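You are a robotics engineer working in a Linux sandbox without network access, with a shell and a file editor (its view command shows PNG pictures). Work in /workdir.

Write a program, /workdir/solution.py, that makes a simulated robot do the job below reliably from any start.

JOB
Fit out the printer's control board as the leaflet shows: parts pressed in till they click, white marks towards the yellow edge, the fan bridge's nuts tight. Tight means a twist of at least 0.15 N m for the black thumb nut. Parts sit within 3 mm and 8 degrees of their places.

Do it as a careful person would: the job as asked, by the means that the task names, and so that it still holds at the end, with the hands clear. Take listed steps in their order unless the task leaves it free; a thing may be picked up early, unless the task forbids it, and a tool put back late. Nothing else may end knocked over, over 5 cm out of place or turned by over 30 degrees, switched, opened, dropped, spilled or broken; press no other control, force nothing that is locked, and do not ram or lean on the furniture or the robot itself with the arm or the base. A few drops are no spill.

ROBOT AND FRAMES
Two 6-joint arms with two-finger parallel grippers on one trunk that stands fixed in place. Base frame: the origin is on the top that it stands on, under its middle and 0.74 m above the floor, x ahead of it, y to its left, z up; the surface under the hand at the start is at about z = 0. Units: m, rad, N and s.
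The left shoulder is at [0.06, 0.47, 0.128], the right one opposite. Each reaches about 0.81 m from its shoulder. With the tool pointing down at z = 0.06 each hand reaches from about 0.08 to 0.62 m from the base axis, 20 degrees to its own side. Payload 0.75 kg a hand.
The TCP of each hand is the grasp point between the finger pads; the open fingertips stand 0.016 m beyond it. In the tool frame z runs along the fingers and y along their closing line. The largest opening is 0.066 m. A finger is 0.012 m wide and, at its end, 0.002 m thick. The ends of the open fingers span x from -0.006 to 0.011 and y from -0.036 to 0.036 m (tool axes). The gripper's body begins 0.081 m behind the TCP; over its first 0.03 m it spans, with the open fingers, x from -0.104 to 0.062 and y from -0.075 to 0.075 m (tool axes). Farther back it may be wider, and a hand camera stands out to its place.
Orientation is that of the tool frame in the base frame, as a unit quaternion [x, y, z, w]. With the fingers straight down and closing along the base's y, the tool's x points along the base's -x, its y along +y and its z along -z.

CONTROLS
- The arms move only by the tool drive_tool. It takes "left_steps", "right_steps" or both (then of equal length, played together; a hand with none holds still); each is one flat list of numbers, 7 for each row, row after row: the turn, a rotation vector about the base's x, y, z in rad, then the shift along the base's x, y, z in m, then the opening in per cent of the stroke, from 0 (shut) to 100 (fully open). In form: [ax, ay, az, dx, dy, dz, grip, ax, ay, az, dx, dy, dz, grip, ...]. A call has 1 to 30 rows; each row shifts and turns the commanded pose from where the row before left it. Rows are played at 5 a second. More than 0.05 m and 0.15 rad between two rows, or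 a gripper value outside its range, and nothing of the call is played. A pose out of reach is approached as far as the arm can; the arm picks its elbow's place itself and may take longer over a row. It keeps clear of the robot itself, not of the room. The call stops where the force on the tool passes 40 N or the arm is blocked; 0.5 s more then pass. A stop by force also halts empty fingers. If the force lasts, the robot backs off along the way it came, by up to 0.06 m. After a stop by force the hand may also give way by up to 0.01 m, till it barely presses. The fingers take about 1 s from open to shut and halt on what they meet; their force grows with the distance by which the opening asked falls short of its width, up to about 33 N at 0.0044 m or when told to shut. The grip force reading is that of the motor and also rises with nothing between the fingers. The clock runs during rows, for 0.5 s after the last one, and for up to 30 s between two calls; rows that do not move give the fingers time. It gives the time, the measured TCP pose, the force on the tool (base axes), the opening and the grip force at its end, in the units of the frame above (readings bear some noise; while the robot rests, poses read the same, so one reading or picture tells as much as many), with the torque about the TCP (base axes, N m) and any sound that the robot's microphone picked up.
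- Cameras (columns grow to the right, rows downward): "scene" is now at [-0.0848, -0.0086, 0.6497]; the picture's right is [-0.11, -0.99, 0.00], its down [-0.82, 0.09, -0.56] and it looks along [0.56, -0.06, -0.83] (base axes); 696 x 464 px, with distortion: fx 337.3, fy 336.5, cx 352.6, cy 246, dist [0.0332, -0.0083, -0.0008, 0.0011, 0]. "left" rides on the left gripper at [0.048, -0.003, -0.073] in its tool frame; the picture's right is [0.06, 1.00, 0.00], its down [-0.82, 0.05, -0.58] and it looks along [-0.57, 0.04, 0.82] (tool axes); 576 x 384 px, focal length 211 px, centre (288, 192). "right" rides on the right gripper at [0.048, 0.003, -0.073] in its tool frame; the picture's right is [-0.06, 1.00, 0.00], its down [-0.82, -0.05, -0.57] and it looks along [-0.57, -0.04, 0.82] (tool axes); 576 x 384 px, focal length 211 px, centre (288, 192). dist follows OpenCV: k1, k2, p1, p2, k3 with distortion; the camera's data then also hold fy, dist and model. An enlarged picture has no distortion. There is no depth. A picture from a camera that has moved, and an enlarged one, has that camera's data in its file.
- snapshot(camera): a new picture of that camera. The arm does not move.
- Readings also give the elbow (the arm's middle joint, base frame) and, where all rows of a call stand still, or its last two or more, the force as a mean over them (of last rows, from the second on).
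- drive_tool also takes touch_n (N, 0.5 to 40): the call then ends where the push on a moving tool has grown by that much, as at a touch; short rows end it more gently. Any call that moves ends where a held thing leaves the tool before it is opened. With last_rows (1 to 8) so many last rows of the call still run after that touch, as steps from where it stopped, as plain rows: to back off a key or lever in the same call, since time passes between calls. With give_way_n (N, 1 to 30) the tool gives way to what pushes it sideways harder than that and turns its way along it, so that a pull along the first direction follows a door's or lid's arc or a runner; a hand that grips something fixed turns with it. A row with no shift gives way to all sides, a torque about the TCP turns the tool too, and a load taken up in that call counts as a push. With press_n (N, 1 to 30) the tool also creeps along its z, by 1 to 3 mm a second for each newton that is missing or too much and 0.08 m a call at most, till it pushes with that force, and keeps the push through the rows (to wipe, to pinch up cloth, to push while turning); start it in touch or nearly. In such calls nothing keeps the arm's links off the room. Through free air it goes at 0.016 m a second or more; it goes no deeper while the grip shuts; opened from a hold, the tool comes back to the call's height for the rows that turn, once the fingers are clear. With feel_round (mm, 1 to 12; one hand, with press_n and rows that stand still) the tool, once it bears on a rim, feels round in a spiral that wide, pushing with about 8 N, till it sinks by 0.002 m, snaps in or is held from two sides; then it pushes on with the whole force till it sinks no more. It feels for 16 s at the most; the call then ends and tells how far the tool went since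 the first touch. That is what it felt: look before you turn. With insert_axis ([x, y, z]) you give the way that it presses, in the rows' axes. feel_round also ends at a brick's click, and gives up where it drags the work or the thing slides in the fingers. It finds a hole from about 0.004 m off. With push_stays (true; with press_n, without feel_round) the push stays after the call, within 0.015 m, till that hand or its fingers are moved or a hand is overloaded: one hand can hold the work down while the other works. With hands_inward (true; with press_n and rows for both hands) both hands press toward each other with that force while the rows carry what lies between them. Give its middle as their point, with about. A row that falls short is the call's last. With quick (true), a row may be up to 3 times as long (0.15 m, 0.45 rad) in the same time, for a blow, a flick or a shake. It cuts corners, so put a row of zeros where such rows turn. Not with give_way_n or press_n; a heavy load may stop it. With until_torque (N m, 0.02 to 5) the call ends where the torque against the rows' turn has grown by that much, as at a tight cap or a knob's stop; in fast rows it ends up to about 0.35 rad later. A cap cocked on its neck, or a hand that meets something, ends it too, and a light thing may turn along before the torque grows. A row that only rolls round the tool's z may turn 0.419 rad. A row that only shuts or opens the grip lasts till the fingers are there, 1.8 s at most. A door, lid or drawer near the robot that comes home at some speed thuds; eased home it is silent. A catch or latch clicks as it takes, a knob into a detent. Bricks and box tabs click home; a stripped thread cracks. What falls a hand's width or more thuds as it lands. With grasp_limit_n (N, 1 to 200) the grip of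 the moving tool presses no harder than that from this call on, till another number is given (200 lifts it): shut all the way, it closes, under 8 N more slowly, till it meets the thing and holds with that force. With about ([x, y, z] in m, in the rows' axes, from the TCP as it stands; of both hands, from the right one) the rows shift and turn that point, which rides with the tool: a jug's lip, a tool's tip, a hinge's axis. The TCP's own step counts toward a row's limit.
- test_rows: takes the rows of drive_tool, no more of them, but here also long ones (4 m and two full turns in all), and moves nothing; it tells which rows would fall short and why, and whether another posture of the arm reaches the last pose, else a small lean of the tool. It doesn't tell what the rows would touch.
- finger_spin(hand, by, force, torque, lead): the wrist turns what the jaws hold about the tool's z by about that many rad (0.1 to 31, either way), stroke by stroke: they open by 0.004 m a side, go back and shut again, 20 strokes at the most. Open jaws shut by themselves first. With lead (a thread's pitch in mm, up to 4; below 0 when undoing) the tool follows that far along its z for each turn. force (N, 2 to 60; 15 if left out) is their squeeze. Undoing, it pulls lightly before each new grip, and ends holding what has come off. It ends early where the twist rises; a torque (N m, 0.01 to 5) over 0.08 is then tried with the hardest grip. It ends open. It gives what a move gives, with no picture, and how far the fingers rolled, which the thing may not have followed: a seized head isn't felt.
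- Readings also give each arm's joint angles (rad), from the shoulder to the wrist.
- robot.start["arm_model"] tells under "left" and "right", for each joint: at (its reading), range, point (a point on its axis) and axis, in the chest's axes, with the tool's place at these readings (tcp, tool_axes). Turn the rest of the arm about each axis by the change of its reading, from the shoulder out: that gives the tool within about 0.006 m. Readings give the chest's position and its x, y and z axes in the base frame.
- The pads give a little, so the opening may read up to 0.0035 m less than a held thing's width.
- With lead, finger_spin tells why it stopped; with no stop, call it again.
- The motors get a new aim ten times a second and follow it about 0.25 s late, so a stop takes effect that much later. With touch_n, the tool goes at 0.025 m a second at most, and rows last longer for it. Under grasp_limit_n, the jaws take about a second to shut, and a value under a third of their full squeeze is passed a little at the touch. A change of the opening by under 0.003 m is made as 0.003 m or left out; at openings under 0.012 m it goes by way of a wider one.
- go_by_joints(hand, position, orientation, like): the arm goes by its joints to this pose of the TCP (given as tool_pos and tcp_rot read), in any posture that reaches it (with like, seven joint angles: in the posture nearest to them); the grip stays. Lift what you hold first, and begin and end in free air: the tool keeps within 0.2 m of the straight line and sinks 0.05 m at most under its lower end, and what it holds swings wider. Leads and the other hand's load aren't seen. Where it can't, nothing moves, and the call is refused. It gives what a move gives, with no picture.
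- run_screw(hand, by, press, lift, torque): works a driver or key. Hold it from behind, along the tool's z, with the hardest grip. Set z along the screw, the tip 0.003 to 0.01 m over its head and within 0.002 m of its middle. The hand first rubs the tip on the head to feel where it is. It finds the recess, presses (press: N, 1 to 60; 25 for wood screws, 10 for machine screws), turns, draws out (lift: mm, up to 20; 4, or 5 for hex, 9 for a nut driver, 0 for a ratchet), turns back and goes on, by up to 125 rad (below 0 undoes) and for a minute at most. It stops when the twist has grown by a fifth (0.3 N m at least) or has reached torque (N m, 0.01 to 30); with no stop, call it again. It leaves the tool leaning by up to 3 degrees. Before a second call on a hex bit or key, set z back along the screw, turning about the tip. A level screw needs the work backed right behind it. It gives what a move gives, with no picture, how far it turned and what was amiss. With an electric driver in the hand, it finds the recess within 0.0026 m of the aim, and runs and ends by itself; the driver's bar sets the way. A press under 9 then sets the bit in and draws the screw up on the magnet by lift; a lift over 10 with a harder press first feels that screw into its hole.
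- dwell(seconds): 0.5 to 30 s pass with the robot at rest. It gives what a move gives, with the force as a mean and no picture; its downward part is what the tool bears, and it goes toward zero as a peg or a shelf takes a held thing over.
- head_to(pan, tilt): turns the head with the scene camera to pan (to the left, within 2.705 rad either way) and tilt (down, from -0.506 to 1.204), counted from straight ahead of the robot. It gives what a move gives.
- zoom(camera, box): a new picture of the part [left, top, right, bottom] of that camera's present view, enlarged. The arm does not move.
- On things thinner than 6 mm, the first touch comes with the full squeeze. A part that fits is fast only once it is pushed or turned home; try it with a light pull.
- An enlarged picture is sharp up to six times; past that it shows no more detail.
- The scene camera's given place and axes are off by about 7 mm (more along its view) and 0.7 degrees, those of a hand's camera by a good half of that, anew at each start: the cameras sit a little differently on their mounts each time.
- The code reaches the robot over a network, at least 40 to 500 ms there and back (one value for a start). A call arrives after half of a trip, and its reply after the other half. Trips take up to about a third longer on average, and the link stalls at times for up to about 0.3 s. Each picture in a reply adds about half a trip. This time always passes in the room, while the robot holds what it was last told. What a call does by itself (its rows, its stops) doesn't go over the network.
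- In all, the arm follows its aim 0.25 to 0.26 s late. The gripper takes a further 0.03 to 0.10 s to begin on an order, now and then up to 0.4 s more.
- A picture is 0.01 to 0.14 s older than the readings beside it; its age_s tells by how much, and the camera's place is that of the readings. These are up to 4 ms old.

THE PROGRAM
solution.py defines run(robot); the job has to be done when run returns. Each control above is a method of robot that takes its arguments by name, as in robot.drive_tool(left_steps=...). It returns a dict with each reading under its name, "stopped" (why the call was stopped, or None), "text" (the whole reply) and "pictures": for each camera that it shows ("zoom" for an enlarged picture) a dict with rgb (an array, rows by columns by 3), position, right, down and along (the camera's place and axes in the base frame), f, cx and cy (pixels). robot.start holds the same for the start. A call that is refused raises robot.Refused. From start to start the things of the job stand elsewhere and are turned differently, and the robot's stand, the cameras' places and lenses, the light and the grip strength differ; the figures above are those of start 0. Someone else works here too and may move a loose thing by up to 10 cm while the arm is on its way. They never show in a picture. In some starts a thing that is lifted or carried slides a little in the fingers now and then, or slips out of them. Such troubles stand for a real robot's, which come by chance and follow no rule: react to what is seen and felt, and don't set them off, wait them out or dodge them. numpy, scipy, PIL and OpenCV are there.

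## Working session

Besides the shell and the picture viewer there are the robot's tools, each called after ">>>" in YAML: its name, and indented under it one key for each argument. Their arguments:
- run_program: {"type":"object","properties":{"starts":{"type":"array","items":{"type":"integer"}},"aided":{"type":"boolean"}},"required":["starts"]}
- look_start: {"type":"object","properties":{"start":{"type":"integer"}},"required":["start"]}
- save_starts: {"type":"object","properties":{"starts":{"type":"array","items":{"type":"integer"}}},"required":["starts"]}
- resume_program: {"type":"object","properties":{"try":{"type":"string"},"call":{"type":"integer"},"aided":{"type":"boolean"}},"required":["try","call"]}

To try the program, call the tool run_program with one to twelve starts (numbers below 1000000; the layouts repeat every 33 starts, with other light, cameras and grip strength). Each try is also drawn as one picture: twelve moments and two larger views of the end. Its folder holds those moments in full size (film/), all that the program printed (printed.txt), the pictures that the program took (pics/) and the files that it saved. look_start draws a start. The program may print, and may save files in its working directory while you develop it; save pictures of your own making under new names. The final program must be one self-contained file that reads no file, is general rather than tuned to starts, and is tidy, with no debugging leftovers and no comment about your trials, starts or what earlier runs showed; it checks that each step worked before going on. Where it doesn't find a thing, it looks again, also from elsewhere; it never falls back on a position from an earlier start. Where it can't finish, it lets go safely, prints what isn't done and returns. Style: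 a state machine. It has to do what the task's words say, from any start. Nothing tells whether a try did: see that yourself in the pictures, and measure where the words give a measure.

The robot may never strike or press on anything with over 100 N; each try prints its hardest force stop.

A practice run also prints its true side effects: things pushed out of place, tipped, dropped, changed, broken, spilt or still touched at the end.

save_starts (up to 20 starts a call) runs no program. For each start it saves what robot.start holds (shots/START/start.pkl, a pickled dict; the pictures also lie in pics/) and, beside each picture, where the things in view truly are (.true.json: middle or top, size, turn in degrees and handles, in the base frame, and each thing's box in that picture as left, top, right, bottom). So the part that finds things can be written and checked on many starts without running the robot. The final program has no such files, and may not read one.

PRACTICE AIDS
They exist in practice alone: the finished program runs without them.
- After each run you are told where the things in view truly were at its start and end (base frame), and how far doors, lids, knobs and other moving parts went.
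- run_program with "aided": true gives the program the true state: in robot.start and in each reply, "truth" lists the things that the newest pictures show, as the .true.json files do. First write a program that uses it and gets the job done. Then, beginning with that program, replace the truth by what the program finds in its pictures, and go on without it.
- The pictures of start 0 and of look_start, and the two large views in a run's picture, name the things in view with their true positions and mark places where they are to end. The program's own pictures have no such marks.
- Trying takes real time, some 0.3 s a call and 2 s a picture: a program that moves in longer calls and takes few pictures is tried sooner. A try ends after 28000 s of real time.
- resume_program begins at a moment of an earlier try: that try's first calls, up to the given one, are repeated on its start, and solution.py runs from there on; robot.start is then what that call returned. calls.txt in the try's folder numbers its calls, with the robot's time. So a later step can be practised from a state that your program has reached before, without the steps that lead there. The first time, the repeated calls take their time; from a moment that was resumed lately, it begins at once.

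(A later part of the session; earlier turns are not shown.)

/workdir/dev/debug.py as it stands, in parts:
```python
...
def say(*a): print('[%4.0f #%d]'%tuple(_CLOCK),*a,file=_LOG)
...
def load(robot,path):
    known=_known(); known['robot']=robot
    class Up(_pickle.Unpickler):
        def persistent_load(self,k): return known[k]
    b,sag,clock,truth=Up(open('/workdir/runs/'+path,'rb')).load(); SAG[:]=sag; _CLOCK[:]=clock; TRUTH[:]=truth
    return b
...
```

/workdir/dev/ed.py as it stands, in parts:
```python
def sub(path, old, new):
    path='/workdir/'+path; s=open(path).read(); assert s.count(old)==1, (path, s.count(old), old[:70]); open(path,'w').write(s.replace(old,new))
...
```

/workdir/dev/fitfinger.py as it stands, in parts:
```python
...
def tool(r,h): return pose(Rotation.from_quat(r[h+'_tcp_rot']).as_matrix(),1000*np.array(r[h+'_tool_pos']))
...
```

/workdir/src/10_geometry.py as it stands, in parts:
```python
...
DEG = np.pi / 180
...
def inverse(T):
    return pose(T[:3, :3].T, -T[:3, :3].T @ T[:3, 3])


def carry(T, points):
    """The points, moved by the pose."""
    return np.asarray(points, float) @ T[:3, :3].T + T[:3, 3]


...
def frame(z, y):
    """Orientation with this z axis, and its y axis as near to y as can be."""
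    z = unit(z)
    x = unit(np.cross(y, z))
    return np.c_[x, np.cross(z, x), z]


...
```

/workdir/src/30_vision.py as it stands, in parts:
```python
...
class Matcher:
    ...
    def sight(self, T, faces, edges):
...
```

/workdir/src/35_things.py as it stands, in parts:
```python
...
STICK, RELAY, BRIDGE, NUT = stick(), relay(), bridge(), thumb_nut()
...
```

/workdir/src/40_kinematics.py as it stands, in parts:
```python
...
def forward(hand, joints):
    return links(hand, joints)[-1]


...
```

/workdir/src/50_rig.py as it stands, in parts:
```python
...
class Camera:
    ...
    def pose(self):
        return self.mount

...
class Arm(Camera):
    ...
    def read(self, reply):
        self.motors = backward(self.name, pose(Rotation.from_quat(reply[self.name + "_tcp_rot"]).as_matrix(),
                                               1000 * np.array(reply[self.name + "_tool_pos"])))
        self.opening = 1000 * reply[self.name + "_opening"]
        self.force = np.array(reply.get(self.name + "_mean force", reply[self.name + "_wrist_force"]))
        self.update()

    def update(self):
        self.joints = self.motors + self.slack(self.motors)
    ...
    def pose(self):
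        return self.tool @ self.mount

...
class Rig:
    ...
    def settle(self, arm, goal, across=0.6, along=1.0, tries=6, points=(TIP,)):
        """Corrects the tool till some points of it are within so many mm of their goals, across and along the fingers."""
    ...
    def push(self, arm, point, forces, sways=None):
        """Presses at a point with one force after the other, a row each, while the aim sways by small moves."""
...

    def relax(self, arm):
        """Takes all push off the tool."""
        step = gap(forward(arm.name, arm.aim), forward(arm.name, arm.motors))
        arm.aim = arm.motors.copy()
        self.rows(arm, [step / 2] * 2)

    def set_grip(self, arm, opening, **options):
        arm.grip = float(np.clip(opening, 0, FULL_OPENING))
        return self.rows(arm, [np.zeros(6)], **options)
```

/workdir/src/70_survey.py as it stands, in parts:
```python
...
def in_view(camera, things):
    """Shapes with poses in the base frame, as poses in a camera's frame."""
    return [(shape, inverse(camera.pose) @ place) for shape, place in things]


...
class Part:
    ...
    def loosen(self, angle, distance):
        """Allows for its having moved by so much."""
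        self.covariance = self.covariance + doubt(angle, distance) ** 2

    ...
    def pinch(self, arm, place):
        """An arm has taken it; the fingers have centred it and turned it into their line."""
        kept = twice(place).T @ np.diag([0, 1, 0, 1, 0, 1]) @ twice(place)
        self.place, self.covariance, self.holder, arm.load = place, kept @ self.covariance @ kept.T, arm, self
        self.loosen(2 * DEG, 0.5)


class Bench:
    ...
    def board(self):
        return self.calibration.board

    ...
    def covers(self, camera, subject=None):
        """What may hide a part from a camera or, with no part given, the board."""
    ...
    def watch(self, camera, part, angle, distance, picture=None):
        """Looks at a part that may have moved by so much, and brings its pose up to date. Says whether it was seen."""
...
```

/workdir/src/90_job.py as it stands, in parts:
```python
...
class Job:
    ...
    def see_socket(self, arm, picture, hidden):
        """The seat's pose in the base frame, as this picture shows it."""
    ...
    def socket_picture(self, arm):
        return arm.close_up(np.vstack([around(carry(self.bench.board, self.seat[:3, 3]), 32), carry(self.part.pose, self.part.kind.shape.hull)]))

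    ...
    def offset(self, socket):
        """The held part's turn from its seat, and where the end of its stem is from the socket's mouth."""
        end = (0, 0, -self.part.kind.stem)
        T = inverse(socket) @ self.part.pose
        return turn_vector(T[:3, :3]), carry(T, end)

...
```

```bash
cd /workdir && cat src/80_planner.py; sed -n 78,160p src/30_vision.py
```

```text
# ---------------------------------------------------------------------------------------------
# Planning grasps
# ---------------------------------------------------------------------------------------------

SPARE = 4.5       # how far each finger stands off a part before it closes
RELEASE = 2.5     # and how far it opens to let a fitted part go
HAND_OVER = 1.0   # the cost of passing a part on; all costs are in this measure
FETCHING_OUT = 5.0
LUMP = Shape([block(20, 20, (-10, 12), "white")], 4)  # stands for a part that has not been recognised
FINGER_EDGES = np.array([(x0 + back * slope, y0 + back * flare, 16 - back) for back in (0, 1.5, 3, 5, 7, 10, 14, 20, 30, 45)
                         for x0, slope in ((-1.8, -0.36), (8.2, 0.21)) for y0, flare in ((0, 0.1), (1.6, 0.43))]
                        + [(x, y, 16) for x in (0.7, 3.2, 5.7) for y in (0, 1.6)], "f")
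PALM_BALLS = np.array([(*middle, radius) for link, middle, radius in ARM_BALLS if link == 6 and middle[2] < -60], "f")


@dataclass
class Grasps:
    """Poses of the tool in a part's frame, with the widths between the fingers and the costs."""
    tool: np.ndarray
    width: np.ndarray
    cost: np.ndarray
    slant: np.ndarray = None  # by so much the fingers close askew, and turn the part into their line

    def __post_init__(self):
        if self.slant is None:
            self.slant = np.zeros_like(self.cost)

    def __getitem__(self, index):
        return Grasps(*(values[index] for values in vars(self).values()))

    def __len__(self):
        return len(self.cost)

    def __add__(self, other):
        return Grasps(*(np.concatenate(pair) for pair in zip(vars(self).values(), vars(other).values())))

    def dearer(self, cost):
        """Those that stay possible at this further cost."""
        return Grasps(self.tool, self.width, self.cost + cost, self.slant)[np.isfinite(cost)]

    def turned(self, turns):
        """The same holds, for each of some turns that leave the part looking the same."""
        return functools.reduce(Grasps.__add__, [Grasps(S @ self.tool, self.width, self.cost, self.slant) for S in turns])

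    def slanted(self, angle):
        return Grasps(self.tool, self.width, self.cost + 4 * abs(angle), np.full(len(self), angle))

    @property
    def closing(self):
        """The tool's poses while the fingers close."""
        turns = np.broadcast_to(np.eye(4), self.tool.shape).copy()
        turns[..., :3, :3] = spin(0, self.slant)
        return self.tool @ shift(TIP - 3 * Z) @ turns @ shift(3 * Z - TIP)

    def best(self, count):
        return self[np.argsort(self.cost)[:count]]


def seen_from(tools, points):
    """Points in the frames of an array of tools."""
    return (np.asarray(points, "f") - tools[..., None, :3, 3].astype("f")) @ tools[..., :3, :3].astype("f")


def finger_distance(points, width, spare):
    """How far points of the tool's frame lie, at least, from the room that the fingers sweep to take a thing."""
    x, y, back = points[..., 0], np.abs(points[..., 1]) - (width[..., None] / 2).astype("f"), 16 - points[..., 2]
    wide = np.minimum(back, 62)
    sides = np.maximum((-1.8 - 0.36 * wide - x) * 0.94, (x - 8.2 - 0.21 * wide) * 0.98)
    return np.maximum(np.maximum(sides, np.maximum(-back, back - 85)), np.maximum(-y, (y - spare - 1.6 - 0.43 * wide) * 0.92))


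def finger_points(points, width):
    """Points given for one shut finger, on both fingers at each of these widths."""
    moved = points + (width[:, None, None] / 2 * Y).astype("f")
    return np.concatenate([moved, moved * np.array([1, -1, 1], "f")], 1)


def placed(tools, points):
    """Points of each tool's frame in the frame that the tools are given in."""
    return points @ np.swapaxes(tools[..., :3, :3], -1, -2).astype("f") + tools[..., None, :3, 3].astype("f")


@functools.lru_cache(None)
def grasps_of(kind):
    """All ways to pinch a kind of part, the dearer the less of the pads they put on it."""
    pad = np.array([(x, 0, z) for x in np.linspace(-1, 7.4, 7) for z in np.linspace(10.4, 15.6, 7)])
    tools, widths, costs = [], [], []
    for grip, angle, sense in itertools.product(kind.grips, np.arange(24) * 15 * DEG, (-1, 1)):
        low, high, closing = np.array(grip.low, float), np.array(grip.high, float), np.eye(3)[grip.axis]
        R = frame(spin(grip.axis, angle) @ np.roll(closing, 1), sense * closing)
        wide, _, deep = np.abs(R.T) @ (high - low) / 2
        for bite, side in itertools.product((3, 4.2, 6, 8.5, 12), np.arange(-4, 5) * 3.2):
            if abs(side) < wide + 2:
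                T = pose(R, (low + high) / 2 + R @ ((side, 0, bite - deep) - TIP))
                inside = np.minimum(carry(T, pad) - low, high - carry(T, pad)).min(1)
                share = np.mean(np.clip(inside / 1.5, 0, 1))
                if share > 0.16:
                    tools.append(T)
                    widths.append((high - low) @ closing)
                    costs.append(grip.cost + 3 * max(0, 0.5 - share) + 0.2 * (1 - share) + 0.1 * abs(np.sin(2 * angle)))
    grasps = Grasps(np.array(tools), np.array(widths), np.array(costs))
    own = seen_from(grasps.tool, kind.body.points)
    proud = np.abs(own[..., 1]) > grasps.width[:, None] / 2 + 0.3
    free = np.where(proud, finger_distance(own, grasps.width, SPARE), 9).min(1)
    grasps = grasps.dearer(np.where(free > 0.8, 0.3 * np.clip(2 - free, 0, 2), np.inf))
    return grasps.turned(kind.symmetry[:max(1, len(kind.symmetry) // 2)])


def hand_clearance(tools, widths, spare, things):
    """Free room between the hand, in each of these poses, and some things."""
    tips = placed(tools, TIP[None].astype("f"))[:, 0]
    middle = tips.mean(0)
    corners = finger_points(np.array([(x, y, z) for x, z in ((-1.8, 16), (8.2, 16)) for y in (0, spare + 1.6)]
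                                     + [(x, spare + 18.8, -24) for x in (-16.2, 16.7)], "f"), widths)
    corners, palm = placed(tools, corners), placed(tools, PALM.corners[None].astype("f"))
    free, edges = np.full(len(tools), 20.0), [np.zeros((0, 3))]
    for shape, place in things:
        distance = shape.distance(carry(inverse(place), middle))
        if distance < 80:
            free = np.minimum(free, shape.distance(carry(inverse(place), corners)).min(1))
        if distance < 200 and carry(place, shape.hull)[:, 2].max() > middle[2] + 10:
            free = np.minimum(free, shape.distance(carry(inverse(place), palm)).min(1) - 6)
        if distance < 200:
            edges.append(carry(place, shape.points))
    edges = np.vstack(edges)
    away, above = np.linalg.norm(edges[:, :2] - middle[:2], axis=1), edges[:, 2] - tips[:, 2].min()
    close, high = edges[(above > -8) & (away < 45 + 1.5 * above) & (away < 110)], edges[(above > 25) & (away < 200)][::3]
    for k in range(0, len(tools), 200):
        some = slice(k, k + 200)
        if len(close):
            free[some] = np.minimum(free[some], finger_distance(seen_from(tools[some], close), widths[some], spare).min(1))
        if len(high):
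            free[some] = np.minimum(free[some], PALM.distance(seen_from(tools[some], high)).min(1) - 6)
    return free


def sharing_cost(first, second):
    """For each pair of grasps, the cost of two hands holding the part like that at once."""
    cost = np.full((len(first), len(second)), np.inf)
    a, b = np.nonzero(first.tool[:, :3, 2] @ second.tool[:, :3, 2].T < np.cos(68 * DEG))
    palms = [placed(grasps.tool, PALM_BALLS[None, :, :3]) for grasps in (first, second)]
    edges = [placed(grasps.tool, finger_points(FINGER_EDGES, grasps.width)) for grasps in (first, second)]
    for k in range(0, len(a), 3000):
        i, j = a[k:k + 3000], b[k:k + 3000]
        free = finger_distance(seen_from(second.tool[j], edges[0][i]), second.width[j], SPARE).min(1)
        i, j, free = i[free > 0.7], j[free > 0.7], free[free > 0.7]
        free = np.minimum(free, finger_distance(seen_from(first.tool[i], edges[1][j]), first.width[i], SPARE).min(1))
        apart = np.linalg.norm(palms[0][i, :, None] - palms[1][j, None], axis=-1) - PALM_BALLS[:, 3] - PALM_BALLS[:, 3:]
        free = np.minimum(free, apart.min((1, 2)) / 4)
        opposed = np.maximum(0, -(first.tool[i, :3, 2] * second.tool[j, :3, 2]).sum(1) - 0.5)
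        cost[i, j] = np.where(free > 0.7, 0.5 * np.clip(2.7 - free, 0, 2) + opposed, np.inf)
    return cost


def strain(postures):
    """The cost of working in these postures: near the joints' limits, stretched, or with a straight wrist."""
    cost = (4 * np.maximum(0, 0.2 - leeway(postures)) + 3 * np.maximum(0, 0.7 - postures[..., 4])
            + 1.5 * np.maximum(0, 1 - postures[..., 2]) + 10 * np.maximum(0, 0.7 - postures[..., 2]))
    return np.where((leeway(postures) > 0.02) & (postures[..., 2] > 0.45), cost, np.inf)


def lean(tools):
    return np.arccos(np.clip(-tools[..., 2, 2], -1, 1))


class Planner:
    """Finds the cheapest way to get a part from where it is into a hand that can fit it at its seat."""

    def __init__(self, bench, kind, seat):
        self.bench, self.room, self.kind, self.seat = bench, bench.room, kind, shift(seat)
        self.whim = 0.0  # after a failure, costs are shaken by this much to give another plan a chance
        self.targets = {}

    def reach_cost(self, arm, tools):
        postures = backward(arm.name, tools)
        cost = np.maximum(strain(postures), strain(backward(arm.name, tools @ shift(-20 * Z))))
        fine = np.isfinite(cost)
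        cost[fine] += np.where(self.room.clearance(arm, postures[fine], True, LINKS) > 5, 0, np.inf)
        return cost + RANDOM.uniform(0, self.whim, len(cost))

    def fitting(self, arm, grasps):
        """The grasps with which an arm can fit the part, at what that costs."""
        bench, kind = self.bench, self.kind
        grasps = grasps[lean(grasps.tool) < 33 * DEG]
        pad = grasps.tool @ (*(0 * Z if kind is NUT else TIP - 3 * Z), 1)
        end_on = np.maximum(0, 20 * DEG - np.arccos(unit((grasps.tool @ arm.mount)[:, :3, 3])[:, 2])) * kind.shape.high[2] / 8
        grasps = grasps.dearer(0.5 * (lean(grasps.tool) / ((6 if kind is NUT else 13) * DEG)) ** 2 + end_on
                               + 0.1 * np.linalg.norm(pad[:, :2], axis=1) + self.reach_cost(arm, bench.board @ self.seat @ grasps.tool))
        if len(grasps) == 0:
            return grasps
        things = [(BOARD_BODY, bench.board)] + bench.mounted()
        begun, home = (hand_clearance(bench.board @ self.seat @ shift(lift * Z) @ grasps.tool, grasps.width, RELEASE, things)
                       for lift in (max(2.0, kind.stem - 3), -1.0))
        return grasps.dearer(np.where(begun > 0.8, 0.25 * np.clip(3 - begun, 0, 3) + 0.15 * np.clip(1 - home, 0, 3), np.inf))

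    def obstacles(self, part, rise=0.0):
        """The things that stand about on the bench."""
        bench = self.bench
        things = [(HOLDERS, shift(rise * Z) @ bench.mat), (BOARD_BODY, bench.board), (LEAFLET, bench.leaflet)]
        things += [(MAST, np.eye(4)), (BASES, np.eye(4))] + bench.mounted()
        things += [(other.kind.body, other.pose) for other in bench.parts if other is not part]
        return things + [(LUMP, shift(spot.at)) for spot in bench.spots
                         if spot.area > 120 and spot.at[2] < 30 and norm(spot.at - part.middle) > 25]

    def picking(self, arm, part, slant):
        """The grasps with which an arm can pick the part up, at what that costs."""
        bench, grasps = self.bench, grasps_of(self.kind)
        grasps = grasps.slanted(slant) + grasps.slanted(-slant) if slant else grasps
        grasps = grasps[lean(part.pose @ grasps.closing) < 52 * DEG]
        tools = part.pose @ grasps.closing
        start = carry(inverse(bench.board), part.middle)
        blind = BOARD_BODY.cast(start, (inverse(bench.board) @ tools @ arm.mount)[:, :3, 3] - start)[0] < 1
        grasps = grasps.dearer(0.6 * (lean(tools) / (45 * DEG)) ** 2 + 1.5 * blind + self.reach_cost(arm, tools)).best(900)
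        if len(grasps) == 0:
            return grasps
        rise = np.clip(bench.afloat(self.kind, part.pose, bench.floors()), -5, 3)
        tools = part.pose @ grasps.closing
        floor = hand_clearance(tools, grasps.width, SPARE, [(shape, shift(rise * Z) @ place) for shape, place in bench.floors()])
        free = hand_clearance(tools, grasps.width, SPARE, self.obstacles(part, rise))
        return grasps.dearer(np.where((floor > 0) & (free > -2), 0.2 * np.clip(1.5 - floor, 0, 2) + 0.3 * np.clip(3 - free, 0, 5)
                                      + 2 * (free < 0), np.inf))

    def goals(self, arm, detour):
        """Grasps that an arm may take over, with the cost from there on: to fit the part, or to pass it back."""
        if (arm, detour) not in self.targets:
            grasps = grasps_of(self.kind)
            if detour:
                ends, between = self.goals(self.bench.rig.other(arm), False).best(30), grasps.dearer(RANDOM.uniform(0, 0.25, len(grasps))).best(300)
                onward = (sharing_cost(between, ends) + ends.cost).min(1, initial=np.inf)
                self.targets[arm, detour] = between.dearer(HAND_OVER + onward).best(150)
            else:
                self.targets[arm, detour] = self.fitting(arm, grasps).best(80)
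        return self.targets[arm, detour]

    def onward(self, arm, holds, bound=np.inf):
        """The cheapest way on from one of these holds: its cost, the hold, and the other hand's grasp, if it takes over."""
        turned = holds.turned(self.kind.symmetry)
        direct = self.fitting(arm, turned).best(1)
        best = (bound, None, None)
        if len(direct) and direct.cost[0] < bound:
            k = np.abs(turned.tool - direct.tool[0]).sum((1, 2)).argmin()
            best = (direct.cost[0], holds[k % len(holds)], None)
        holds = holds.best(150)
        for detour in (False, True):
            if best[0] > holds.cost.min() + (1 + detour) * HAND_OVER:
                goals = self.goals(self.bench.rig.other(arm), detour)
                cost = holds.cost[:, None] + HAND_OVER + sharing_cost(holds, goals) + goals.cost
                if cost.size and cost.min() < best[0]:
                    i, j = np.unravel_index(cost.argmin(), cost.shape)
                    best = (cost[i, j], holds[i], goals[j])
        return best

    def first_grasp(self, part):
        """The arm that picks the part up, and its grasp. A part that is hemmed in is first only fetched out."""
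        best, choice = np.inf, None
        for slant in (0, 14 * DEG, 27 * DEG):
            for arm in sorted(self.bench.rig.arms, key=lambda arm: norm(SHOULDERS[arm.name] - part.middle)):
                holds = self.picking(arm, part, slant) if best > 3.5 + 4 * slant or not slant else []
                if len(holds):
                    cost, hold, _ = self.onward(arm, holds, best)
                    if hold is None:
                        hold = holds.best(1)[0]
                        cost = hold.cost + FETCHING_OUT
                    if cost < best:
                        best, choice = cost, (arm, hold)
        if choice is None:
            raise Trouble(f"there is no way to take the {self.kind.name}")
        return choice

    def hold(self, part):
        return Grasps(inverse(part.place)[None], np.array([part.holder.opening + 1.2]), np.zeros(1))

    def best_seat(self, part):
        """The held part's pose in the board's frame when it is fitted, whichever way round suits the arm."""
        costs = [self.fitting(part.holder, self.hold(part).turned([S])).cost.min(initial=np.inf) for S in self.kind.symmetry]
        return self.seat @ self.kind.symmetry[np.argmin(costs)]

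    def resting_place(self, part):
        """A tool pose that sets the held part down in the open, as flat as the hand lets it."""
        bench, arm, count = self.bench, part.holder, 400
        faces = ConvexHull(self.kind.body.hull).equations[:, :3] @ part.place[:3, :3].T
        tools = np.tile(np.eye(4), (count, 1, 1))
        downs = np.vstack([Z, faces[faces[:, 2] > np.cos(45 * DEG)]])
        choice = RANDOM.integers(len(downs), size=count)
        tools[:, :3, :3] = spin(2, RANDOM.uniform(-np.pi, np.pi, count)) @ np.array([align(down, -Z) for down in downs])[choice]
        tools[:, :2, 3] = RANDOM.uniform((130, -330), (480, 330), (count, 2))
        lowest = placed(tools, carry(part.place, self.kind.body.hull)[None])[..., 2].min(1)
        tips = placed(tools, finger_points(FINGER_EDGES, np.full(count, arm.opening + 2 * RELEASE)))[..., 2].min(1)
        edge = MAT.distance(carry(inverse(bench.mat), tools[:, :3, 3] * (1, 1, 0) + 4 * Z))
        tools[:, 2, 3] = np.where(edge < 0, carry(bench.mat, MAT.high)[2], 0) + 1 - np.minimum(lowest, tips)
        middles = placed(tools, carry(part.place, self.kind.shape.middle)[None, None])[:, 0]
        free = np.min([shape.distance(carry(inverse(place), middles)) for shape, place in self.obstacles(part)], 0) - self.kind.shape.radius
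        board = BOARD_BODY.distance(carry(inverse(bench.board), middles))
        rim = np.abs(np.abs(carry(inverse(bench.mat), middles)[:, :2]) - MAT.high[:2]).min(1)
        cost = (np.maximum(0, 45 - free) / 10 + np.maximum(0, 90 - board) / 15 + np.maximum(0, lowest - tips) / 4 + 0.5 * (choice == 0)
                + 2 * (rim < self.kind.shape.radius) + np.abs(middles[:, 1]) / 300 + lean(tools) + self.reach_cost(arm, tools))
        if not np.isfinite(cost).any():
            raise Trouble(f"there is no room for the {self.kind.name}")
        return tools[cost.argmin()]

    def meeting(self, part, grasp):
        """The giver's posture for a hand-over: low, beside the board, and easy for both arms."""
        giver, count = part.holder, 6000
        taker, hold = self.bench.rig.other(giver), inverse(part.place)
        poses = np.tile(np.eye(4), (count, 1, 1))
        poses[:, :3, :3] = Rotation.from_quat(RANDOM.normal(size=(count, 4))).as_matrix()
        poses[:, :3, 3] = RANDOM.uniform((140, -140, 80), (300, 140, 220), (count, 3))
        poses = poses[(lean(poses @ hold) < 105 * DEG) & (lean(poses @ grasp.tool) < 105 * DEG)]
        cost = poses[:, 2, 3] / 150 + np.clip(carry(inverse(self.bench.board), poses[:, :3, 3])[:, 0] + 110, 0, 50) / 50
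        for arm, tool in ((giver, hold), (taker, grasp.tool)):
            for back in (0, 55):
                postures = backward(arm.name, poses @ tool @ shift(-back * Z))
                cost += strain(postures) / 2 + 0.1 * np.maximum(0, np.abs(postures[:, 3]) - 1)
                fine = np.isfinite(cost)
                poses, postures, cost = poses[fine], postures[fine], cost[fine]
                cost += np.where(self.room.clearance(arm, postures, True) > 8, 0, np.inf)
        theirs, radii = arm_balls(taker, backward(taker.name, poses @ grasp.tool), grasp.width)
        postures = backward(giver.name, poses @ hold)
        own, own_radii = arm_balls(giver, postures, giver.opening)
        apart = np.linalg.norm(own[:, :, None] - theirs[:, None], axis=-1) - own_radii[:, None] - radii
        cost += np.where(np.minimum(apart[:, LINKS].min((1, 2)), apart[:, :, LINKS].min((1, 2))) > 15, 0, np.inf)
        if not np.isfinite(cost).any():
            raise Trouble("the hands cannot meet")
        return postures[cost.argmin()]
    """Maps that score a model's face points by their colour and its edge points by their direction."""
    BINS = 12

    def __init__(self, picture, surroundings=True):
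        self.picture = picture
        likeness = colour_maps(picture.rgb)
        telling = 1.0
        if surroundings:
            cell = np.clip(np.sqrt(picture.rgb) * 17, 0, 19).astype(int) @ np.array([400, 20, 1])
            rim = np.ones(cell.shape, bool)
            rim[len(rim) // 7:-(len(rim) // 7), len(rim) // 7:-(len(rim) // 7)] = False
            telling = 1 / (1 + 150 * np.bincount(cell[rim], minlength=8000)[cell] / rim.sum())
        colour = likeness * telling - 0.7 * (1 - likeness)
        if surroundings:
            colour += 1.2 * telling * (colour_maps(picture.rgb, 0.65) - likeness)
        colour[COLOURS.index("metal")] = likeness[COLOURS.index("metal")] - 0.6
        tone = np.sqrt(picture.rgb + 0.02) * 230
        gx, gy = cv2.Sobel(tone, -1, 1, 0) / 8, cv2.Sobel(tone, -1, 0, 1) / 8
        xx, xy, yy = (np.einsum("ijk,ijk->ij", a, b) for a, b in ((gx, gx), (gx, gy), (gy, gy)))
        total = xx + yy + 1e-6
        strength = total / (total + 40)
        edges = []
        for a in np.arange(self.BINS) * np.pi / self.BINS:
            s, c = np.float32(np.sin(a)), np.float32(np.cos(a))
            share = (xx * s * s - 2 * xy * s * c + yy * c * c) / total
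            share *= share
            edges.append(strength * share * share - 0.22)
        self.sharp = np.concatenate([colour, edges]).astype("f")
        self._blurred = {}

    def maps(self, blur):
        if blur not in self._blurred:
            maps = np.array([cv2.GaussianBlur(m, (0, 0), blur) for m in self.sharp])
            maps[len(COLOURS):] = (maps[len(COLOURS):] + 0.22) * np.sqrt(max(1.0, blur)) - 0.22
            maps[:, [0, -1]], maps[:, :, [0, -1]] = 0, 0
            self._blurred[blur] = maps
        return self._blurred[blur]

    def layers(self, colours, directions):
        """Map index of face points with these colours, then of edge points with these directions."""
        bins = np.round(directions * self.BINS / np.pi).astype(int) % self.BINS + len(COLOURS)
        return np.concatenate([np.broadcast_to(colours, bins.shape[:-1] + colours.shape[-1:]), bins], -1)

    def lookup(self, blur, layers, u, v):
        maps = self.maps(blur)
        _, rows, columns = maps.shape
        u, v = np.clip(u + 0.5, 0, columns - 1).astype(np.int32), np.clip(v + 0.5, 0, rows - 1).astype(np.int32)
        return maps.ravel().take((layers * (rows * columns)).astype(np.int32) + v * columns + u)

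    def scorer(self, T, sight):
        """A function that scores small moves (turns about a pivot, shifts) of the model at pose T."""
        picture = self.picture
        edge = carry(T, sight.edge)
        along = picture.project(edge + sight.tangent @ T[:3, :3].T) - picture.project(edge)
        layers = self.layers(sight.colour, np.arctan2(along[:, 1], along[:, 0]))
        points = np.vstack([carry(T, sight.face), edge])
        weight = np.r_[np.full(len(sight.face), sight.face_area), EDGE_WORTH * sight.edge_weight].astype("f")

        def score(steps, pivot, blur):
            R = Rotation.from_rotvec(steps[:, :3]).as_matrix().astype("f")
            moved = R @ (points - pivot).T.astype("f") + (pivot + steps[:, 3:]).astype("f")[:, :, None]
            scale = np.float32(picture.focal) / np.maximum(moved[:, 2], 1)
            u, v = (moved[:, k] * scale + np.float32(picture.centre[k]) for k in (0, 1))
            size = np.float32(pivot[2]) / (pivot[2] + steps[:, 5])
            return self.lookup(blur, layers, u, v) @ weight / weight.sum() * size ** 1.5

        return score


EDGE_WORTH = 4.0  # mm2 of matching face that one mm of matching edge is worth
EDGE_BIAS = 0.12  # mm by which blur and glare may shift an outline


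@dataclass
class Fit:
    """A model's pose in a camera's frame, with the evidence for it."""
    pose: np.ndarray
    edges: float = 0.0      # share of its visible edges that the picture has
    colour: float = 0.0     # share of its visible faces that have their colour
    score: float = 0.0      # evidence in all, to rank poses of one model in one picture
    seen: float = 0.0       # mm of visible edge
    information: np.ndarray = field(default_factory=lambda: np.zeros((6, 6)))
    pull: np.ndarray = field(default_factory=lambda: np.zeros(6))  # of the picture on the pose, against the prior
```

```bash
cd /workdir && cat dev/debug.py dev/x7.py dev/lib.py dev/regress.py dev/ed.py dev/lg.sh dev/cl.py dev/build.py
```

```text
# development aids, appended to the program
import pickle as _pickle, time as _time, sys as _sys
_sys.path.insert(0,'/workdir/dev')
np.set_printoptions(precision=2,suppress=True,linewidth=170)
_LOG=open('log.txt','w',buffering=1); _CLOCK=[0.0,0]
_VERBOSE=[False]; _LAST=[]; _PIC=[]
def say(*a): print('[%4.0f #%d]'%tuple(_CLOCK),*a,file=_LOG)
def _wrap(cls,name,after=None,before=None):
    f=getattr(cls,name)
    def g(self,*a,**k):
        if before: before(self,*a,**k)
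        r=f(self,*a,**k)
        if after: after(r,self,*a,**k)
        return r
    setattr(cls,name,g)
def _called(r,self,control,**k):
    _CLOCK[0]=r['clock']; _CLOCK[1]+=1
    if 'truth' in r: TRUTH[:]=r['truth']
    extra=[l for l in r['text'].split('\n') if not l.startswith(('clock','left_','right_','chest','head pan','left joints','right joints','truth'))]
    if r['stopped'] or extra: say('   reply',control,r['stopped'],' | '.join(extra)[:400])
    _pickle.dump(dict(n=_CLOCK[1],control=control,args=k,clock=r['clock'],stopped=r['stopped'],arms={a.name:dict(motors=a.motors,joints=a.joints,aim=a.aim,tool=a.tool,force=a.force,torque=np.array(r[a.name+'_torque']),opening=a.opening) for a in self.arms}),_CALLS); _CALLS.flush()
TRUTH=[]; _CALLS=open('calls.pkl','wb')
_wrap(Rig,'call',_called)
def _developed(P,self,shot):
    _CLOCK[1]+=1; P.number=_CLOCK[1]; P.white=self.white; P.cam=self.name; _PIC[:]=[P]
_wrap(Camera,'develop',_developed)
def _name(shape):
    for k,v in globals().items():
        for o in (v.values() if isinstance(v,dict) else v if isinstance(v,list) else [v]):
            if o is shape: return k
            if isinstance(o,Kind) and o.shape is shape: return o.name
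    return 'other'
def _tracked(fit,self,T,spread,pivot=None,*a,**k):
    P=self.picture; pv=self.shape.middle if pivot is None else pivot; g=twice(T).T@gap(T,fit.pose,pv); sd=np.sqrt(np.diag(fit.covariance))
    if _VERBOSE[0]: say('   track',getattr(P,'cam',''),getattr(P,'number',''),_name(self.shape),'e %.2f c %.2f seen %.0f'%(fit.edges,fit.colour,fit.seen),'moved',g[:3]/DEG,g[3:],'sd',sd[:3]/DEG,sd[3:])
    _LAST[:]=[fit,self]
_wrap(Matcher,'track',_tracked)
# state saving for resumed runs
def _known():
    out={}
    for k,v in globals().items():
        for n,o in (v.items() if isinstance(v,dict) else enumerate(v) if isinstance(v,list) else [(None,v)]):
            if k.startswith('_'): continue
            if isinstance(o,(Kind,Shape)): out[(k,n)]=o
            if isinstance(o,Kind):
                for j,g in enumerate(o.grips): out[(k,n,j)]=g
    for k,v in globals().items():
        if isinstance(v,type) and v.__module__==Shape.__module__ : out[('class',k)]=v
    return out
def save(b,tag):
    known={id(o):k for k,o in _known().items()}; rb=(b.bench if hasattr(b,'bench') else b).rig.robot; known[id(rb)]='robot'
    class Pk(_pickle.Pickler):
        def persistent_id(self,o): return known.get(id(o))
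        def reducer_override(self,o):
            if isinstance(o,Picture): return (type(o),(o.rgb[:1,:1],o.focal,o.centre,o.camera),{'size':o.size})
            if isinstance(o,Planner): return (type(o),(o.bench,o.kind,o.seat[:3,3]))
            return NotImplemented
    with open('state_%s.pkl'%tag,'wb') as f: Pk(f).dump((b,SAG,list(_CLOCK),list(TRUTH)))
    say('saved',tag)
def load(robot,path):
    known=_known(); known['robot']=robot
    class Up(_pickle.Unpickler):
        def persistent_load(self,k): return known[k]
    b,sag,clock,truth=Up(open('/workdir/runs/'+path,'rb')).load(); SAG[:]=sag; _CLOCK[:]=clock; TRUTH[:]=truth
    return b
_PICS=open('pics.pkl','wb')
def keep(P,tag,**k): _pickle.dump(dict(tag=tag,n=P.number,cam=P.cam,white=P.white,focal=P.focal,centre=P.centre,camera=P.camera,jpg=cv2.imencode('.jpg',np.clip(P.rgb*P.white+0.5,0,255).astype('u1'),[1,97,cv2.IMWRITE_JPEG_SAMPLING_FACTOR,cv2.IMWRITE_JPEG_SAMPLING_FACTOR_444])[1],**k),_PICS); _PICS.flush()
def report(b):
    c=b.calibration; sd=np.sqrt(np.diag(c.covariance)); u=np.r_[[1/DEG]*3,1,1,1]
    say('board',c.board[:3,3],turn_vector(c.board[:3,:3])/DEG,'sd',sd[c.slots['board']]*u)
    for a in b.rig.arms: say(a.name,a.offsets/DEG,'sd',sd[c.slots[a.name+' joints']]/DEG,'mount',a.mount[:3,3],'sd',sd[c.slots[a.name]]*u,a.white)

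def _hid(h): return [(s.solids,p) for s,p in h]
def _watch(f):
    def g(self,camera,part,angle,distance,picture=None):
        before=part.pose; cov=part.covariance; fits=[]; tr=Matcher.track
        def t(m,*a,**k): r=tr(m,*a,**k); fits.append(r); return r
        Matcher.track=t
        try: r=f(self,camera,part,angle,distance,picture)
        finally: Matcher.track=tr
        fit=min(fits,key=lambda q:np.abs(camera.pose@q.pose-part.pose).sum()); P=picture or _PIC[0]; flip=angle_between(before,part.pose)>2.5 and part.kind.flip is not None
        b=before@part.kind.flip if flip else before; m=part.kind.shape.middle; ray=unit(part.middle-camera.pose[:3,3]); own=ray@part.pose[:3,:3]
        d=gap(b,part.pose if r else camera.pose@fit.pose,m); raw=gap(part.pose,camera.pose@fit.pose,m)
        say('  watch',camera.name,part.kind.name,'OK' if r else 'BAD','e %.2f c %.2f seen %.0f sure %.0f'%(fit.edges,fit.colour,fit.seen,part.sure),'FLIP'*flip,'turned %.1f side %.1f depth %.1f (raw %+.1f %.1fdeg) sd %.1f'%(norm(d[:3])/DEG,norm(d[3:]-ray*(d[3:]@ray)),d[3:]@ray,raw[3:]@ray,norm(raw[:3])/DEG,np.sqrt(own@part.covariance[3:,3:]@own)))
        keep(P,'watch' if r else 'BAD',T=inverse(camera.pose)@part.pose if r else fit.pose,kind=part.kind.name,prior=inverse(camera.pose)@before,cov=cov,doubt=(angle,distance),hidden=_hid(self.covers(camera,part)))
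        return r
    return g
Bench.watch=_watch(Bench.watch)
def _ground(f):
    def g(self,part):
        h=self.afloat(part.kind,part.pose,self.floors()); f(self,part); say('  afloat %.1f -> %.1f'%(h,self.afloat(part.kind,part.pose,self.floors())))
    return g
Bench.ground=_ground(Bench.ground)
def _compared(r,s,part,taker):
    fit,m=_LAST; E=inverse(part.holder.pose)@taker.tool; d=gap(np.eye(4),inverse(E)@fit.pose,TIP)
    say('  hands e %.2f seen %.0f'%(fit.edges,fit.seen),d[:3]/DEG,d[3:],'sd',np.sqrt(np.diag(fit.covariance))[3:]); keep(m.picture,'hands',T=fit.pose,prior=E,opening=taker.opening,kind='hand',hidden=_hid(m.hidden))
_wrap(Bench,'compare_hands',_compared)
def _locate(f):
    def g(picture,kind,near,hidden):
        fit=f(picture,kind,near,hidden); T=picture.camera@fit.pose
        say('  locate',kind.name,'e %.2f c %.2f seen %.0f score %.0f'%(fit.edges,fit.colour,fit.seen,fit.score),carry(T,kind.shape.middle),'tilt %.0f'%(np.arccos(T[2,2])/DEG))
        keep(picture,'locate' if fit.good else 'no',T=fit.pose,kind=kind.name,near=near,hidden=_hid(hidden)); return fit
    return g
locate=_locate(locate)
def _state(name):
    f=getattr(Job,name)
    def g(self):
        if name=='begin_part': save(self,str(len(self.bench.fitted)))
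        if name in ('insert','lay_bridge','start_nut','tighten'): save(self,name+str(len(self.bench.fitted)))
        say('STATE',name,self.todo[0][0].name if self.todo else '','cpu %.0f'%_time.process_time())
        try: return f(self)
        except Trouble as t: say('TROUBLE',t); raise
    g.__name__=name; setattr(Job,name,g)
for _n in 'prepare locate_bridge begin_part find pick inspect hand_over insert release check press recover give_up finish lay_bridge check_bridge start_nut tighten put_down'.split():
    if hasattr(Job,_n): _state(_n)
_wrap(Finder,'examine',before=lambda s,spot:say(' examine',spot))
_wrap(Finder,'examine_bridge',lambda r,s,spot:(say(' bridge',spot,'e %.2f c %.2f'%(_LAST[0].edges,_LAST[0].colour),[p.middle for p in s.bench.parts if p.kind is BRIDGE]),keep(_PIC[0],'bridge',T=inverse(_PIC[0].camera)@s.bench.parts[-1].pose if s.bench.parts else _LAST[0].pose,kind=BRIDGE.name)))
_wrap(Finder,'look_around',lambda r,s,t:(say(' look around',t),keep(_PIC[0],'around')))
_wrap(Finder,'survey',lambda r,s:say(' survey',' '.join('%s(%.0f,%.0f):%.0f'%(q.colour,*q.at[:2],q.area) for q in s.bench.spots)))
def _g(g): return 'None' if g is None else 'z %s y %s tip %s w %.1f c %.2f'%(g.tool[:3,2],g.tool[:3,1],carry(g.tool,TIP),g.width,g.cost)
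_wrap(Planner,'first_grasp',lambda r,s,part:say(' first grasp',r[0].name,_g(r[1]),'lean %.0f slant %.0f'%(lean(part.pose@r[1].tool)/DEG,r[1].slant/DEG)))
_wrap(Job,'inspect',lambda r,s:say(' next grasp',_g(s.grasp),'| held',_g(s.planner.hold(s.part)[0])))
Job.inspect.__name__='inspect'
_wrap(Planner,'meeting',lambda r,s,part,g:say(' meeting',forward(part.holder.name,r)[:3,3],r))
_wrap(Rig,'set_grip',lambda r,s,arm,o,**k:say('  grip',arm.name,'%.1f -> %.1f'%(o,arm.opening)))
_wrap(Rig,'settle',lambda r,s,arm,goal,across=0,along=0,tries=0,points=(TIP,):say('  settled',r,twice(goal).T@gap(goal,arm.tool,np.mean(points,0))*np.r_[[1/DEG]*3,1,1,1]))
_SOCKET=[]
def _sighted(S,s):
    _SOCKET[:]=[S,s]; t,a=s.offset(S); fit=_LAST[0]; d=gap(s.bench.board@s.seat,S)
    say('  sight e %.2f seen %.0f'%(fit.edges,fit.seen),'board off',d[:3]/DEG,d[3:],'=> turn',t/DEG,'end',a); keep(_LAST[1].picture,'board',T=fit.pose,kind='board',hidden=_hid(_LAST[1].hidden))
_wrap(Job,'sight',_sighted)
def _pushed(r,s,arm,point,forces,sways=None):
    e=''
    if _SOCKET and _SOCKET[1].part is not None and _SOCKET[1].part.holder is arm: t,a=_SOCKET[1].offset(_SOCKET[0]); e='turn %s end %s'%(t/DEG,a)
    say('  push %.0f'%norm(forces[-1]),'F',arm.force,e or carry(arm.tool,TIP),'open %.1f'%arm.opening)
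_wrap(Rig,'push',_pushed)
_wrap(Job,'misfit',lambda r,s:say('  sits',r[:3]/DEG,r[3:]))
def run(robot):
    job=Job(robot); job.MOST_FAILURES=4
    s=int(os.getcwd().split('start')[-1])
    job.todo=[PLAN[k] for k in {0:(17,18,19),1:(17,18,19),2:(17,18,19),3:(7,12,10),4:(6,7,11)}[s%5]]
    job.run(job.prepare)
import sys,pickle,time,glob,json; sys.path.insert(0,'/workdir/dev')
for _f in sorted(glob.glob('/workdir/src/*.py')): exec(compile(open(_f).read(),_f,'exec'))
from mont import mont,lab
np.set_printoptions(precision=2,suppress=True,linewidth=160)
def show(pic,scale=1,gamma=0.75): return cv2.resize((np.clip(pic.rgb[:,:,::-1]*0.85,0,1)**gamma*255).astype('u1'),None,fx=scale,fy=scale,interpolation=cv2.INTER_CUBIC)
def over(im,shape,pic,T,scale=1,colour=(255,255,0),size=10):
    s=shape.sight(inverse(T)[:3,3],np.array([[0,0,1.]]),1,None,3000); Pc=carry(T,s.edge)
    for u in (pic.project(Pc[Pc[:,2]>5])+.5)*scale-.5:
        if np.abs(u).max()<5000: cv2.circle(im,tuple(int(x) for x in np.round(u*16)),size,colour,-1,cv2.LINE_AA,4)
    return im
def draw(shape,pic,T,scale=1): return over(show(pic,scale),shape,pic,T,scale)
def tool_of(r,h): return pose(Rotation.from_quat(r[h+'_tcp_rot']).as_matrix(),1000*np.array(r[h+'_tool_pos']))
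def stream(path):
    out=[]
    with open(path,'rb') as f:
        while True:
            try: out.append(pickle.load(f))
            except EOFError: return out
class Lazy(dict):
    def __missing__(self,k):
        if k!='P': raise KeyError(k)
        return Picture((self['rgb'] if 'rgb' in self else cv2.imdecode(self['jpg'],1)).astype('f')/np.asarray(self['white'],'f'),self['focal'],self['centre'],self['camera'])
def pics(run):
    out=stream('/workdir/runs/%s/pics.pkl'%run)
    return [Lazy(d) for d in out]
KIND={k.name:k for v in list(globals().values()) for k in (v.values() if isinstance(v,dict) else v if isinstance(v,list) else [v]) if isinstance(k,Kind)}
def sheet(run,sel=None,cols=4,w=440,out='v/a.png'):
    L=pics(run); ims=[]
    for k,d in enumerate(L):
        if sel is not None and not (sel(d) if callable(sel) else d['n'] in sel): continue
        im=show(d['P'])
        if 'T' in d: over(im,BOARD if d['kind']=='board' else finger_ends(d['opening']) if d['kind']=='hand' else KIND[d['kind']].shape,d['P'],d['T'])
        ims.append(lab(im,'#%d %s'%(d['n'],d['tag'])))
    cv2.imwrite('/workdir/'+out,mont(ims,cols,w)); print(len(L),'pictures')
def state(path):
    known={}
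    for k,v in list(globals().items()):
        if k.startswith('_'): continue
        for n,o in (v.items() if isinstance(v,dict) else enumerate(v) if isinstance(v,list) else [(None,v)]):
            if isinstance(o,(Kind,Shape)): known[(k,n)]=o
            if isinstance(o,Kind):
                for j,g in enumerate(o.grips): known[(k,n,j)]=g
        if isinstance(v,type): known[('class',k)]=v
    known['robot']=None
    class Up(pickle.Unpickler):
        def persistent_load(self,k): return known[k]
    b,sag,clock,truth=Up(open('/workdir/runs/'+path,'rb')).load(); SAG[:]=sag
    return b
def rect(d,origin,u,v,half=13,s=14,gamma=0.6,T=None):
    P=d['P']; g=np.arange(-half*s,half*s)/s; pts=np.array(origin)+g[None,:,None]*np.array(u)+g[:,None,None]*np.array(v)
    px=P.project(carry(d['T'] if T is None else T,pts)).astype('f'); im=cv2.remap(show(P,gamma=gamma),px,None,cv2.INTER_CUBIC)
    for k in range(-half,half+1):
        c=(0,0,255) if k%5==0 else (255,255,0); L=10 if k%5==0 else 5; x=(k+half)*s
        cv2.line(im,(x,half*s-L),(x,half*s+L),c); cv2.line(im,(half*s-L,x),(half*s+L,x),c)
    return lab(im,'#%d'%d['n'])
_SHAPES={}
def hid(d):
    out=[]
    for s,p in d['hidden']:
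        key=(len(s),round(float(sum(np.abs(c[0]).sum() for c in s)),2))
        if key not in _SHAPES: _SHAPES[key]=Shape(s,3)
        out.append((_SHAPES[key],p))
    return out
exec(open('/workdir/dev/lib.py').read())
ims=[];n=0; dz={}
for run in sys.argv[1:]:
  for d in pics(run):
    if d['tag'] not in('watch','BAD','locate'): continue
    k=KIND[d['kind']]; sh=k.shape; P=d['P']; n+=1
    if d['tag']=='locate':
        if n%3: continue
        f=locate(P,k,d['near'],hid(d))
    else:
        f=Matcher(P,sh,carry(d['prior'],sh.middle),hid(d),8+2*d['doubt'][1]).track(d['prior'],doubt(*d['doubt']))
    g=min((gap(d['T'],f.pose@S@F,sh.middle) for S in k.symmetry for F in (np.eye(4),k.flip) if F is not None),key=lambda g:norm(g[:3])); ray=unit(carry(d['T'],sh.middle))
    side=norm(g[3:]-ray*(g[3:]@ray)); dz.setdefault(k.name,[]).append(g[3:]@ray)
    if side>0.7 or norm(g[:3])>4*DEG or f.good!=(d['tag']!='BAD') or abs(g[3:]@ray)>3.5:
        print(run,d['n'],d['tag'],k.name,'e %.2f c %.2f'%(f.edges,f.colour),'turn %.1f side %.1f depth %.1f'%(norm(g[:3])/DEG,side,g[3:]@ray))
        ims.append(lab(over(over(show(P),sh,P,d['T'],colour=(0,0,255)),sh,P,f.pose),run[2:3]+run[-2:]+' #%d'%d['n']))
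print(n,{k:(round(np.median(v),1),round(np.std(v),1)) for k,v in dz.items()})
if ims: cv2.imwrite('/workdir/v/a.png',mont(ims[:20],5,360))
def sub(path, old, new):
    path='/workdir/'+path; s=open(path).read(); assert s.count(old)==1, (path, s.count(old), old[:70]); open(path,'w').write(s.replace(old,new))
def between(path, start, end, new):
    path='/workdir/'+path; s=open(path).read(); assert s.count(start)==1, (path, s.count(start), start[:70]); a=s.index(start); b=s.index(end,a+1) if end else len(s); open(path,'w').write(s[:a]+new+s[b:])
#!/bin/bash
# lg.sh RUN from to [pattern]
awk -v a=$2 -v b=$3 '{s=$0; sub(/^\[ */,"",s); t=s+0; if(t>=a&&t<=b) print}' /workdir/runs/$1/log.txt | grep -v -E "saved|survey" | grep -E "${4:-.}" | sed -E 's/ +/ /g; s/\[ /[/g; s/ \]/]/g; s/Spot\(colour=//; s/at=array//' | cut -c1-${W:-170}
exec(open('/workdir/dev/lib.py').read())
run,a,b,h=sys.argv[1],int(sys.argv[2]),int(sys.argv[3]),sys.argv[4]
for c in stream('/workdir/runs/%s/calls.pkl'%run):
    if a<=c['n']<=b:
        A=c['arms'][h]; k={k:(v if np.isscalar(v) else len(v)//7 if 'steps' in k else v) for k,v in c['args'].items()}
        print(c['n'],'%.0f'%c['clock'],c['control'][:6],*['%s=%s'%(x[:5],y) for x,y in k.items() if x!='hand'],'|',A['tool'][:3,3].round(1),'z',A['tool'][:3,2].round(3),'q6 %.2f'%A['joints'][5],'F',A['force'].round(0),'T %.2f'%A['torque'][2],'o %.1f'%A['opening'],(c['stopped'] or '')[:30])
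import sys,glob
src='\n\n'.join(open(f).read() for f in sorted(glob.glob('/workdir/src/*.py')))
for f in sys.argv[1:]: src+='\n\n'+open('/workdir/dev/%s.py'%f).read()
compile(src,'solution.py','exec'); open('/workdir/solution.py','w').write(src); print(src.count('\n'),'lines')
```

```bash
cd /workdir && cat >> dev/ed.py <<'EOF'
EOF
python3 - <<'EOF'
exec(open('/workdir/dev/ed.py').read())
sub('src/50_rig.py','''    def relax(self, arm):''','''    def roll(self, arm, angle, pace=0.4, **options):
        """Turns the wrist alone, by `pace` rad a row at most. Says whether it got to the end."""
        count, axis = int(abs(angle) / pace) + 1, forward(arm.name, arm.aim)[:3, 2]
        for rows in np.array_split(np.arange(count), (count + 29) // 30):
            if self.rows(arm, [np.r_[axis * angle / count, 0, 0, 0]] * len(rows), **options)["stopped"]:
                arm.aim = arm.motors.copy()
                return False
        arm.aim = arm.aim + angle * np.eye(6)[5]
        return True

    def relax(self, arm):''')
sub('src/50_rig.py','''        self.update()

    def update(self):''','''        self.torque = np.array(reply[self.name + "_torque"])
        self.update()

    def update(self):''')
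EOF
cat > dev/x8.py <<'EOF'
def run(robot):
    job=load(robot,'028_start1/state_tighten2.pkl'); rig,part,bench=job.rig,job.part,job.bench; arm=part.holder
    def show(tag):
        T=inverse(bench.board@job.seat)@arm.tool
        say(tag,'tcp',T[:3,3],'z',T[:3,2]/DEG,'q6 %.2f aim %.2f'%(arm.motors[5],arm.aim[5]),'F',arm.force,'T %.2f'%arm.torque[2],'open %.1f'%arm.opening)
    rig.rows(arm,[np.zeros(6)]); show('start'); say('hold',part.place)
    socket=job.sight(); show('sight')
    for stroke in range(11):
        ok=rig.roll(arm,2.7-arm.motors[5],0.3,until_torque=0.15); show('stroke %d %s'%(stroke,ok))
        if not ok:
            for k in range(4):
                rig.roll(arm,0.015); show('  more')
        try: socket=job.sight()
        except Trouble as t: say(t)
        if not ok and job.offset(socket)[1][2]<1.5: break
        rig.relax(arm)
        part.place,part.holder,arm.load=part.pose,None,None
        rig.set_grip(arm,30); show('open')
        rig.roll(arm,-2.7-arm.motors[5]); show('back')
        P=job.socket_picture(arm); bench.watch(arm,part,0.3,1.5,P); socket=job.see_socket(arm,P,bench.covers(arm)+in_view(arm,[(NUT.body,part.pose)]))
        t,a=job.offset(socket); say('  nut',t/DEG,a)
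        goal=pose(frame(-socket[:3,2],arm.tool[:3,1]),carry(socket,(0,0,a[2]+14-9+16)))
        rig.settle(arm,goal,0.6,1.0,4,[16*Z]); show('settled')
        rig.set_grip(arm,0); show('shut')
        part.pinch(arm,inverse(arm.tool)@part.pose); part.loosen(10*DEG,1)
        rig.push(arm,part.middle,[-3*socket[:3,2]]*2)
EOF
python3 dev/build.py debug x8; sed -n 140,148p runs/028_start1/calls.txt | cut -c1-200; grep -n "saved tighten" runs/028_start1/log.txt
```

```text
2807 lines
140 287.3 s drive_tool
141 288.3 s drive_tool
142 289.5 s drive_tool
143 290.6 s drive_tool
144 290.7 s zoom
145 354.9 s finger_spin
146 391.2 s finger_spin
147 393.3 s finger_spin
148 395.1 s drive_tool
68:[ 174 #112] saved tighten1
176:[ 291 #144] saved tighten2
```

>>> resume_program:
  try: "028_start1"
  call: 144

```text
start 1: the program ran to its end; ended at 400 s after 85 calls; force stops 0; side effects: cb nut0 is still touched; picture: runs/029_start1/film.png
truly, at the start (base frame, m): fan bridge middle [0.453, 0.27, 0.016], turned 110.0 degrees; blue driver module middle [0.374, 0.331, 0.008], turned -167.0 degrees; blue driver module middle [0.283, 0.372, 0.012], turned 160.0 degrees; gold driver module middle [0.34, 0.174, 0.016], turned 57.0 degrees; gold driver module middle [0.32, 0.125, 0.016], turned 7.0 degrees; red driver module middle [0.36, 0.1, 0.02], turned -90.0 degrees; processor module middle [0.314, 0.24, 0.015], turned 77.0 degrees; wireless module middle [0.3, 0.175, 0.015], turned -90.0 degrees; plug-in relay middle [0.103, 0.311, 0.008], turned 54.0 degrees; plug-in relay middle [0.216, 0.197, 0.016], turned -122.0 degrees; red fuse middle [0.31, -0.229, 0.011], turned 153.0 degrees; blue fuse middle [0.203, -0.21, 0.011], turned 173.0 degrees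; yellow fuse middle [0.343, -0.182, 0.011], turned -26.0 degrees; green terminal block middle [0.365, -0.353, 0.015], turned -115.0 degrees; green terminal block middle [0.064, -0.33, 0.007], turned 179.0 degrees; orange terminal block middle [0.144, -0.23, 0.007], turned 180.0 degrees
truly, at the end (base frame, m): fan bridge middle [0.378, -0.052, 0.104], turned -91.0 degrees; blue driver module middle [0.374, 0.331, 0.008], turned -167.0 degrees; blue driver module middle [0.283, 0.372, 0.012], turned 160.0 degrees; gold driver module middle [0.34, 0.174, 0.016], turned 57.0 degrees; gold driver module middle [0.32, 0.125, 0.016], turned 7.0 degrees; red driver module middle [0.36, 0.1, 0.02], turned -90.0 degrees; processor module middle [0.314, 0.24, 0.015], turned 77.0 degrees; wireless module middle [0.3, 0.175, 0.015], turned -90.0 degrees; plug-in relay middle [0.103, 0.311, 0.008], turned 54.0 degrees; plug-in relay middle [0.216, 0.197, 0.016], turned -123.0 degrees; red fuse middle [0.31, -0.229, 0.011], turned 153.0 degrees; blue fuse middle [0.203, -0.21, 0.011], turned 173.0 degrees; yellow fuse middle [0.342, -0.182, 0.011], turned -26.0 degrees; green terminal block middle [0.364, -0.353, 0.015], turned -115.0 degrees; green terminal block middle [0.064, -0.33, 0.007], turned 179.0 degrees; orange terminal block middle [0.144, -0.23, 0.007], turned 180.0 degrees
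```

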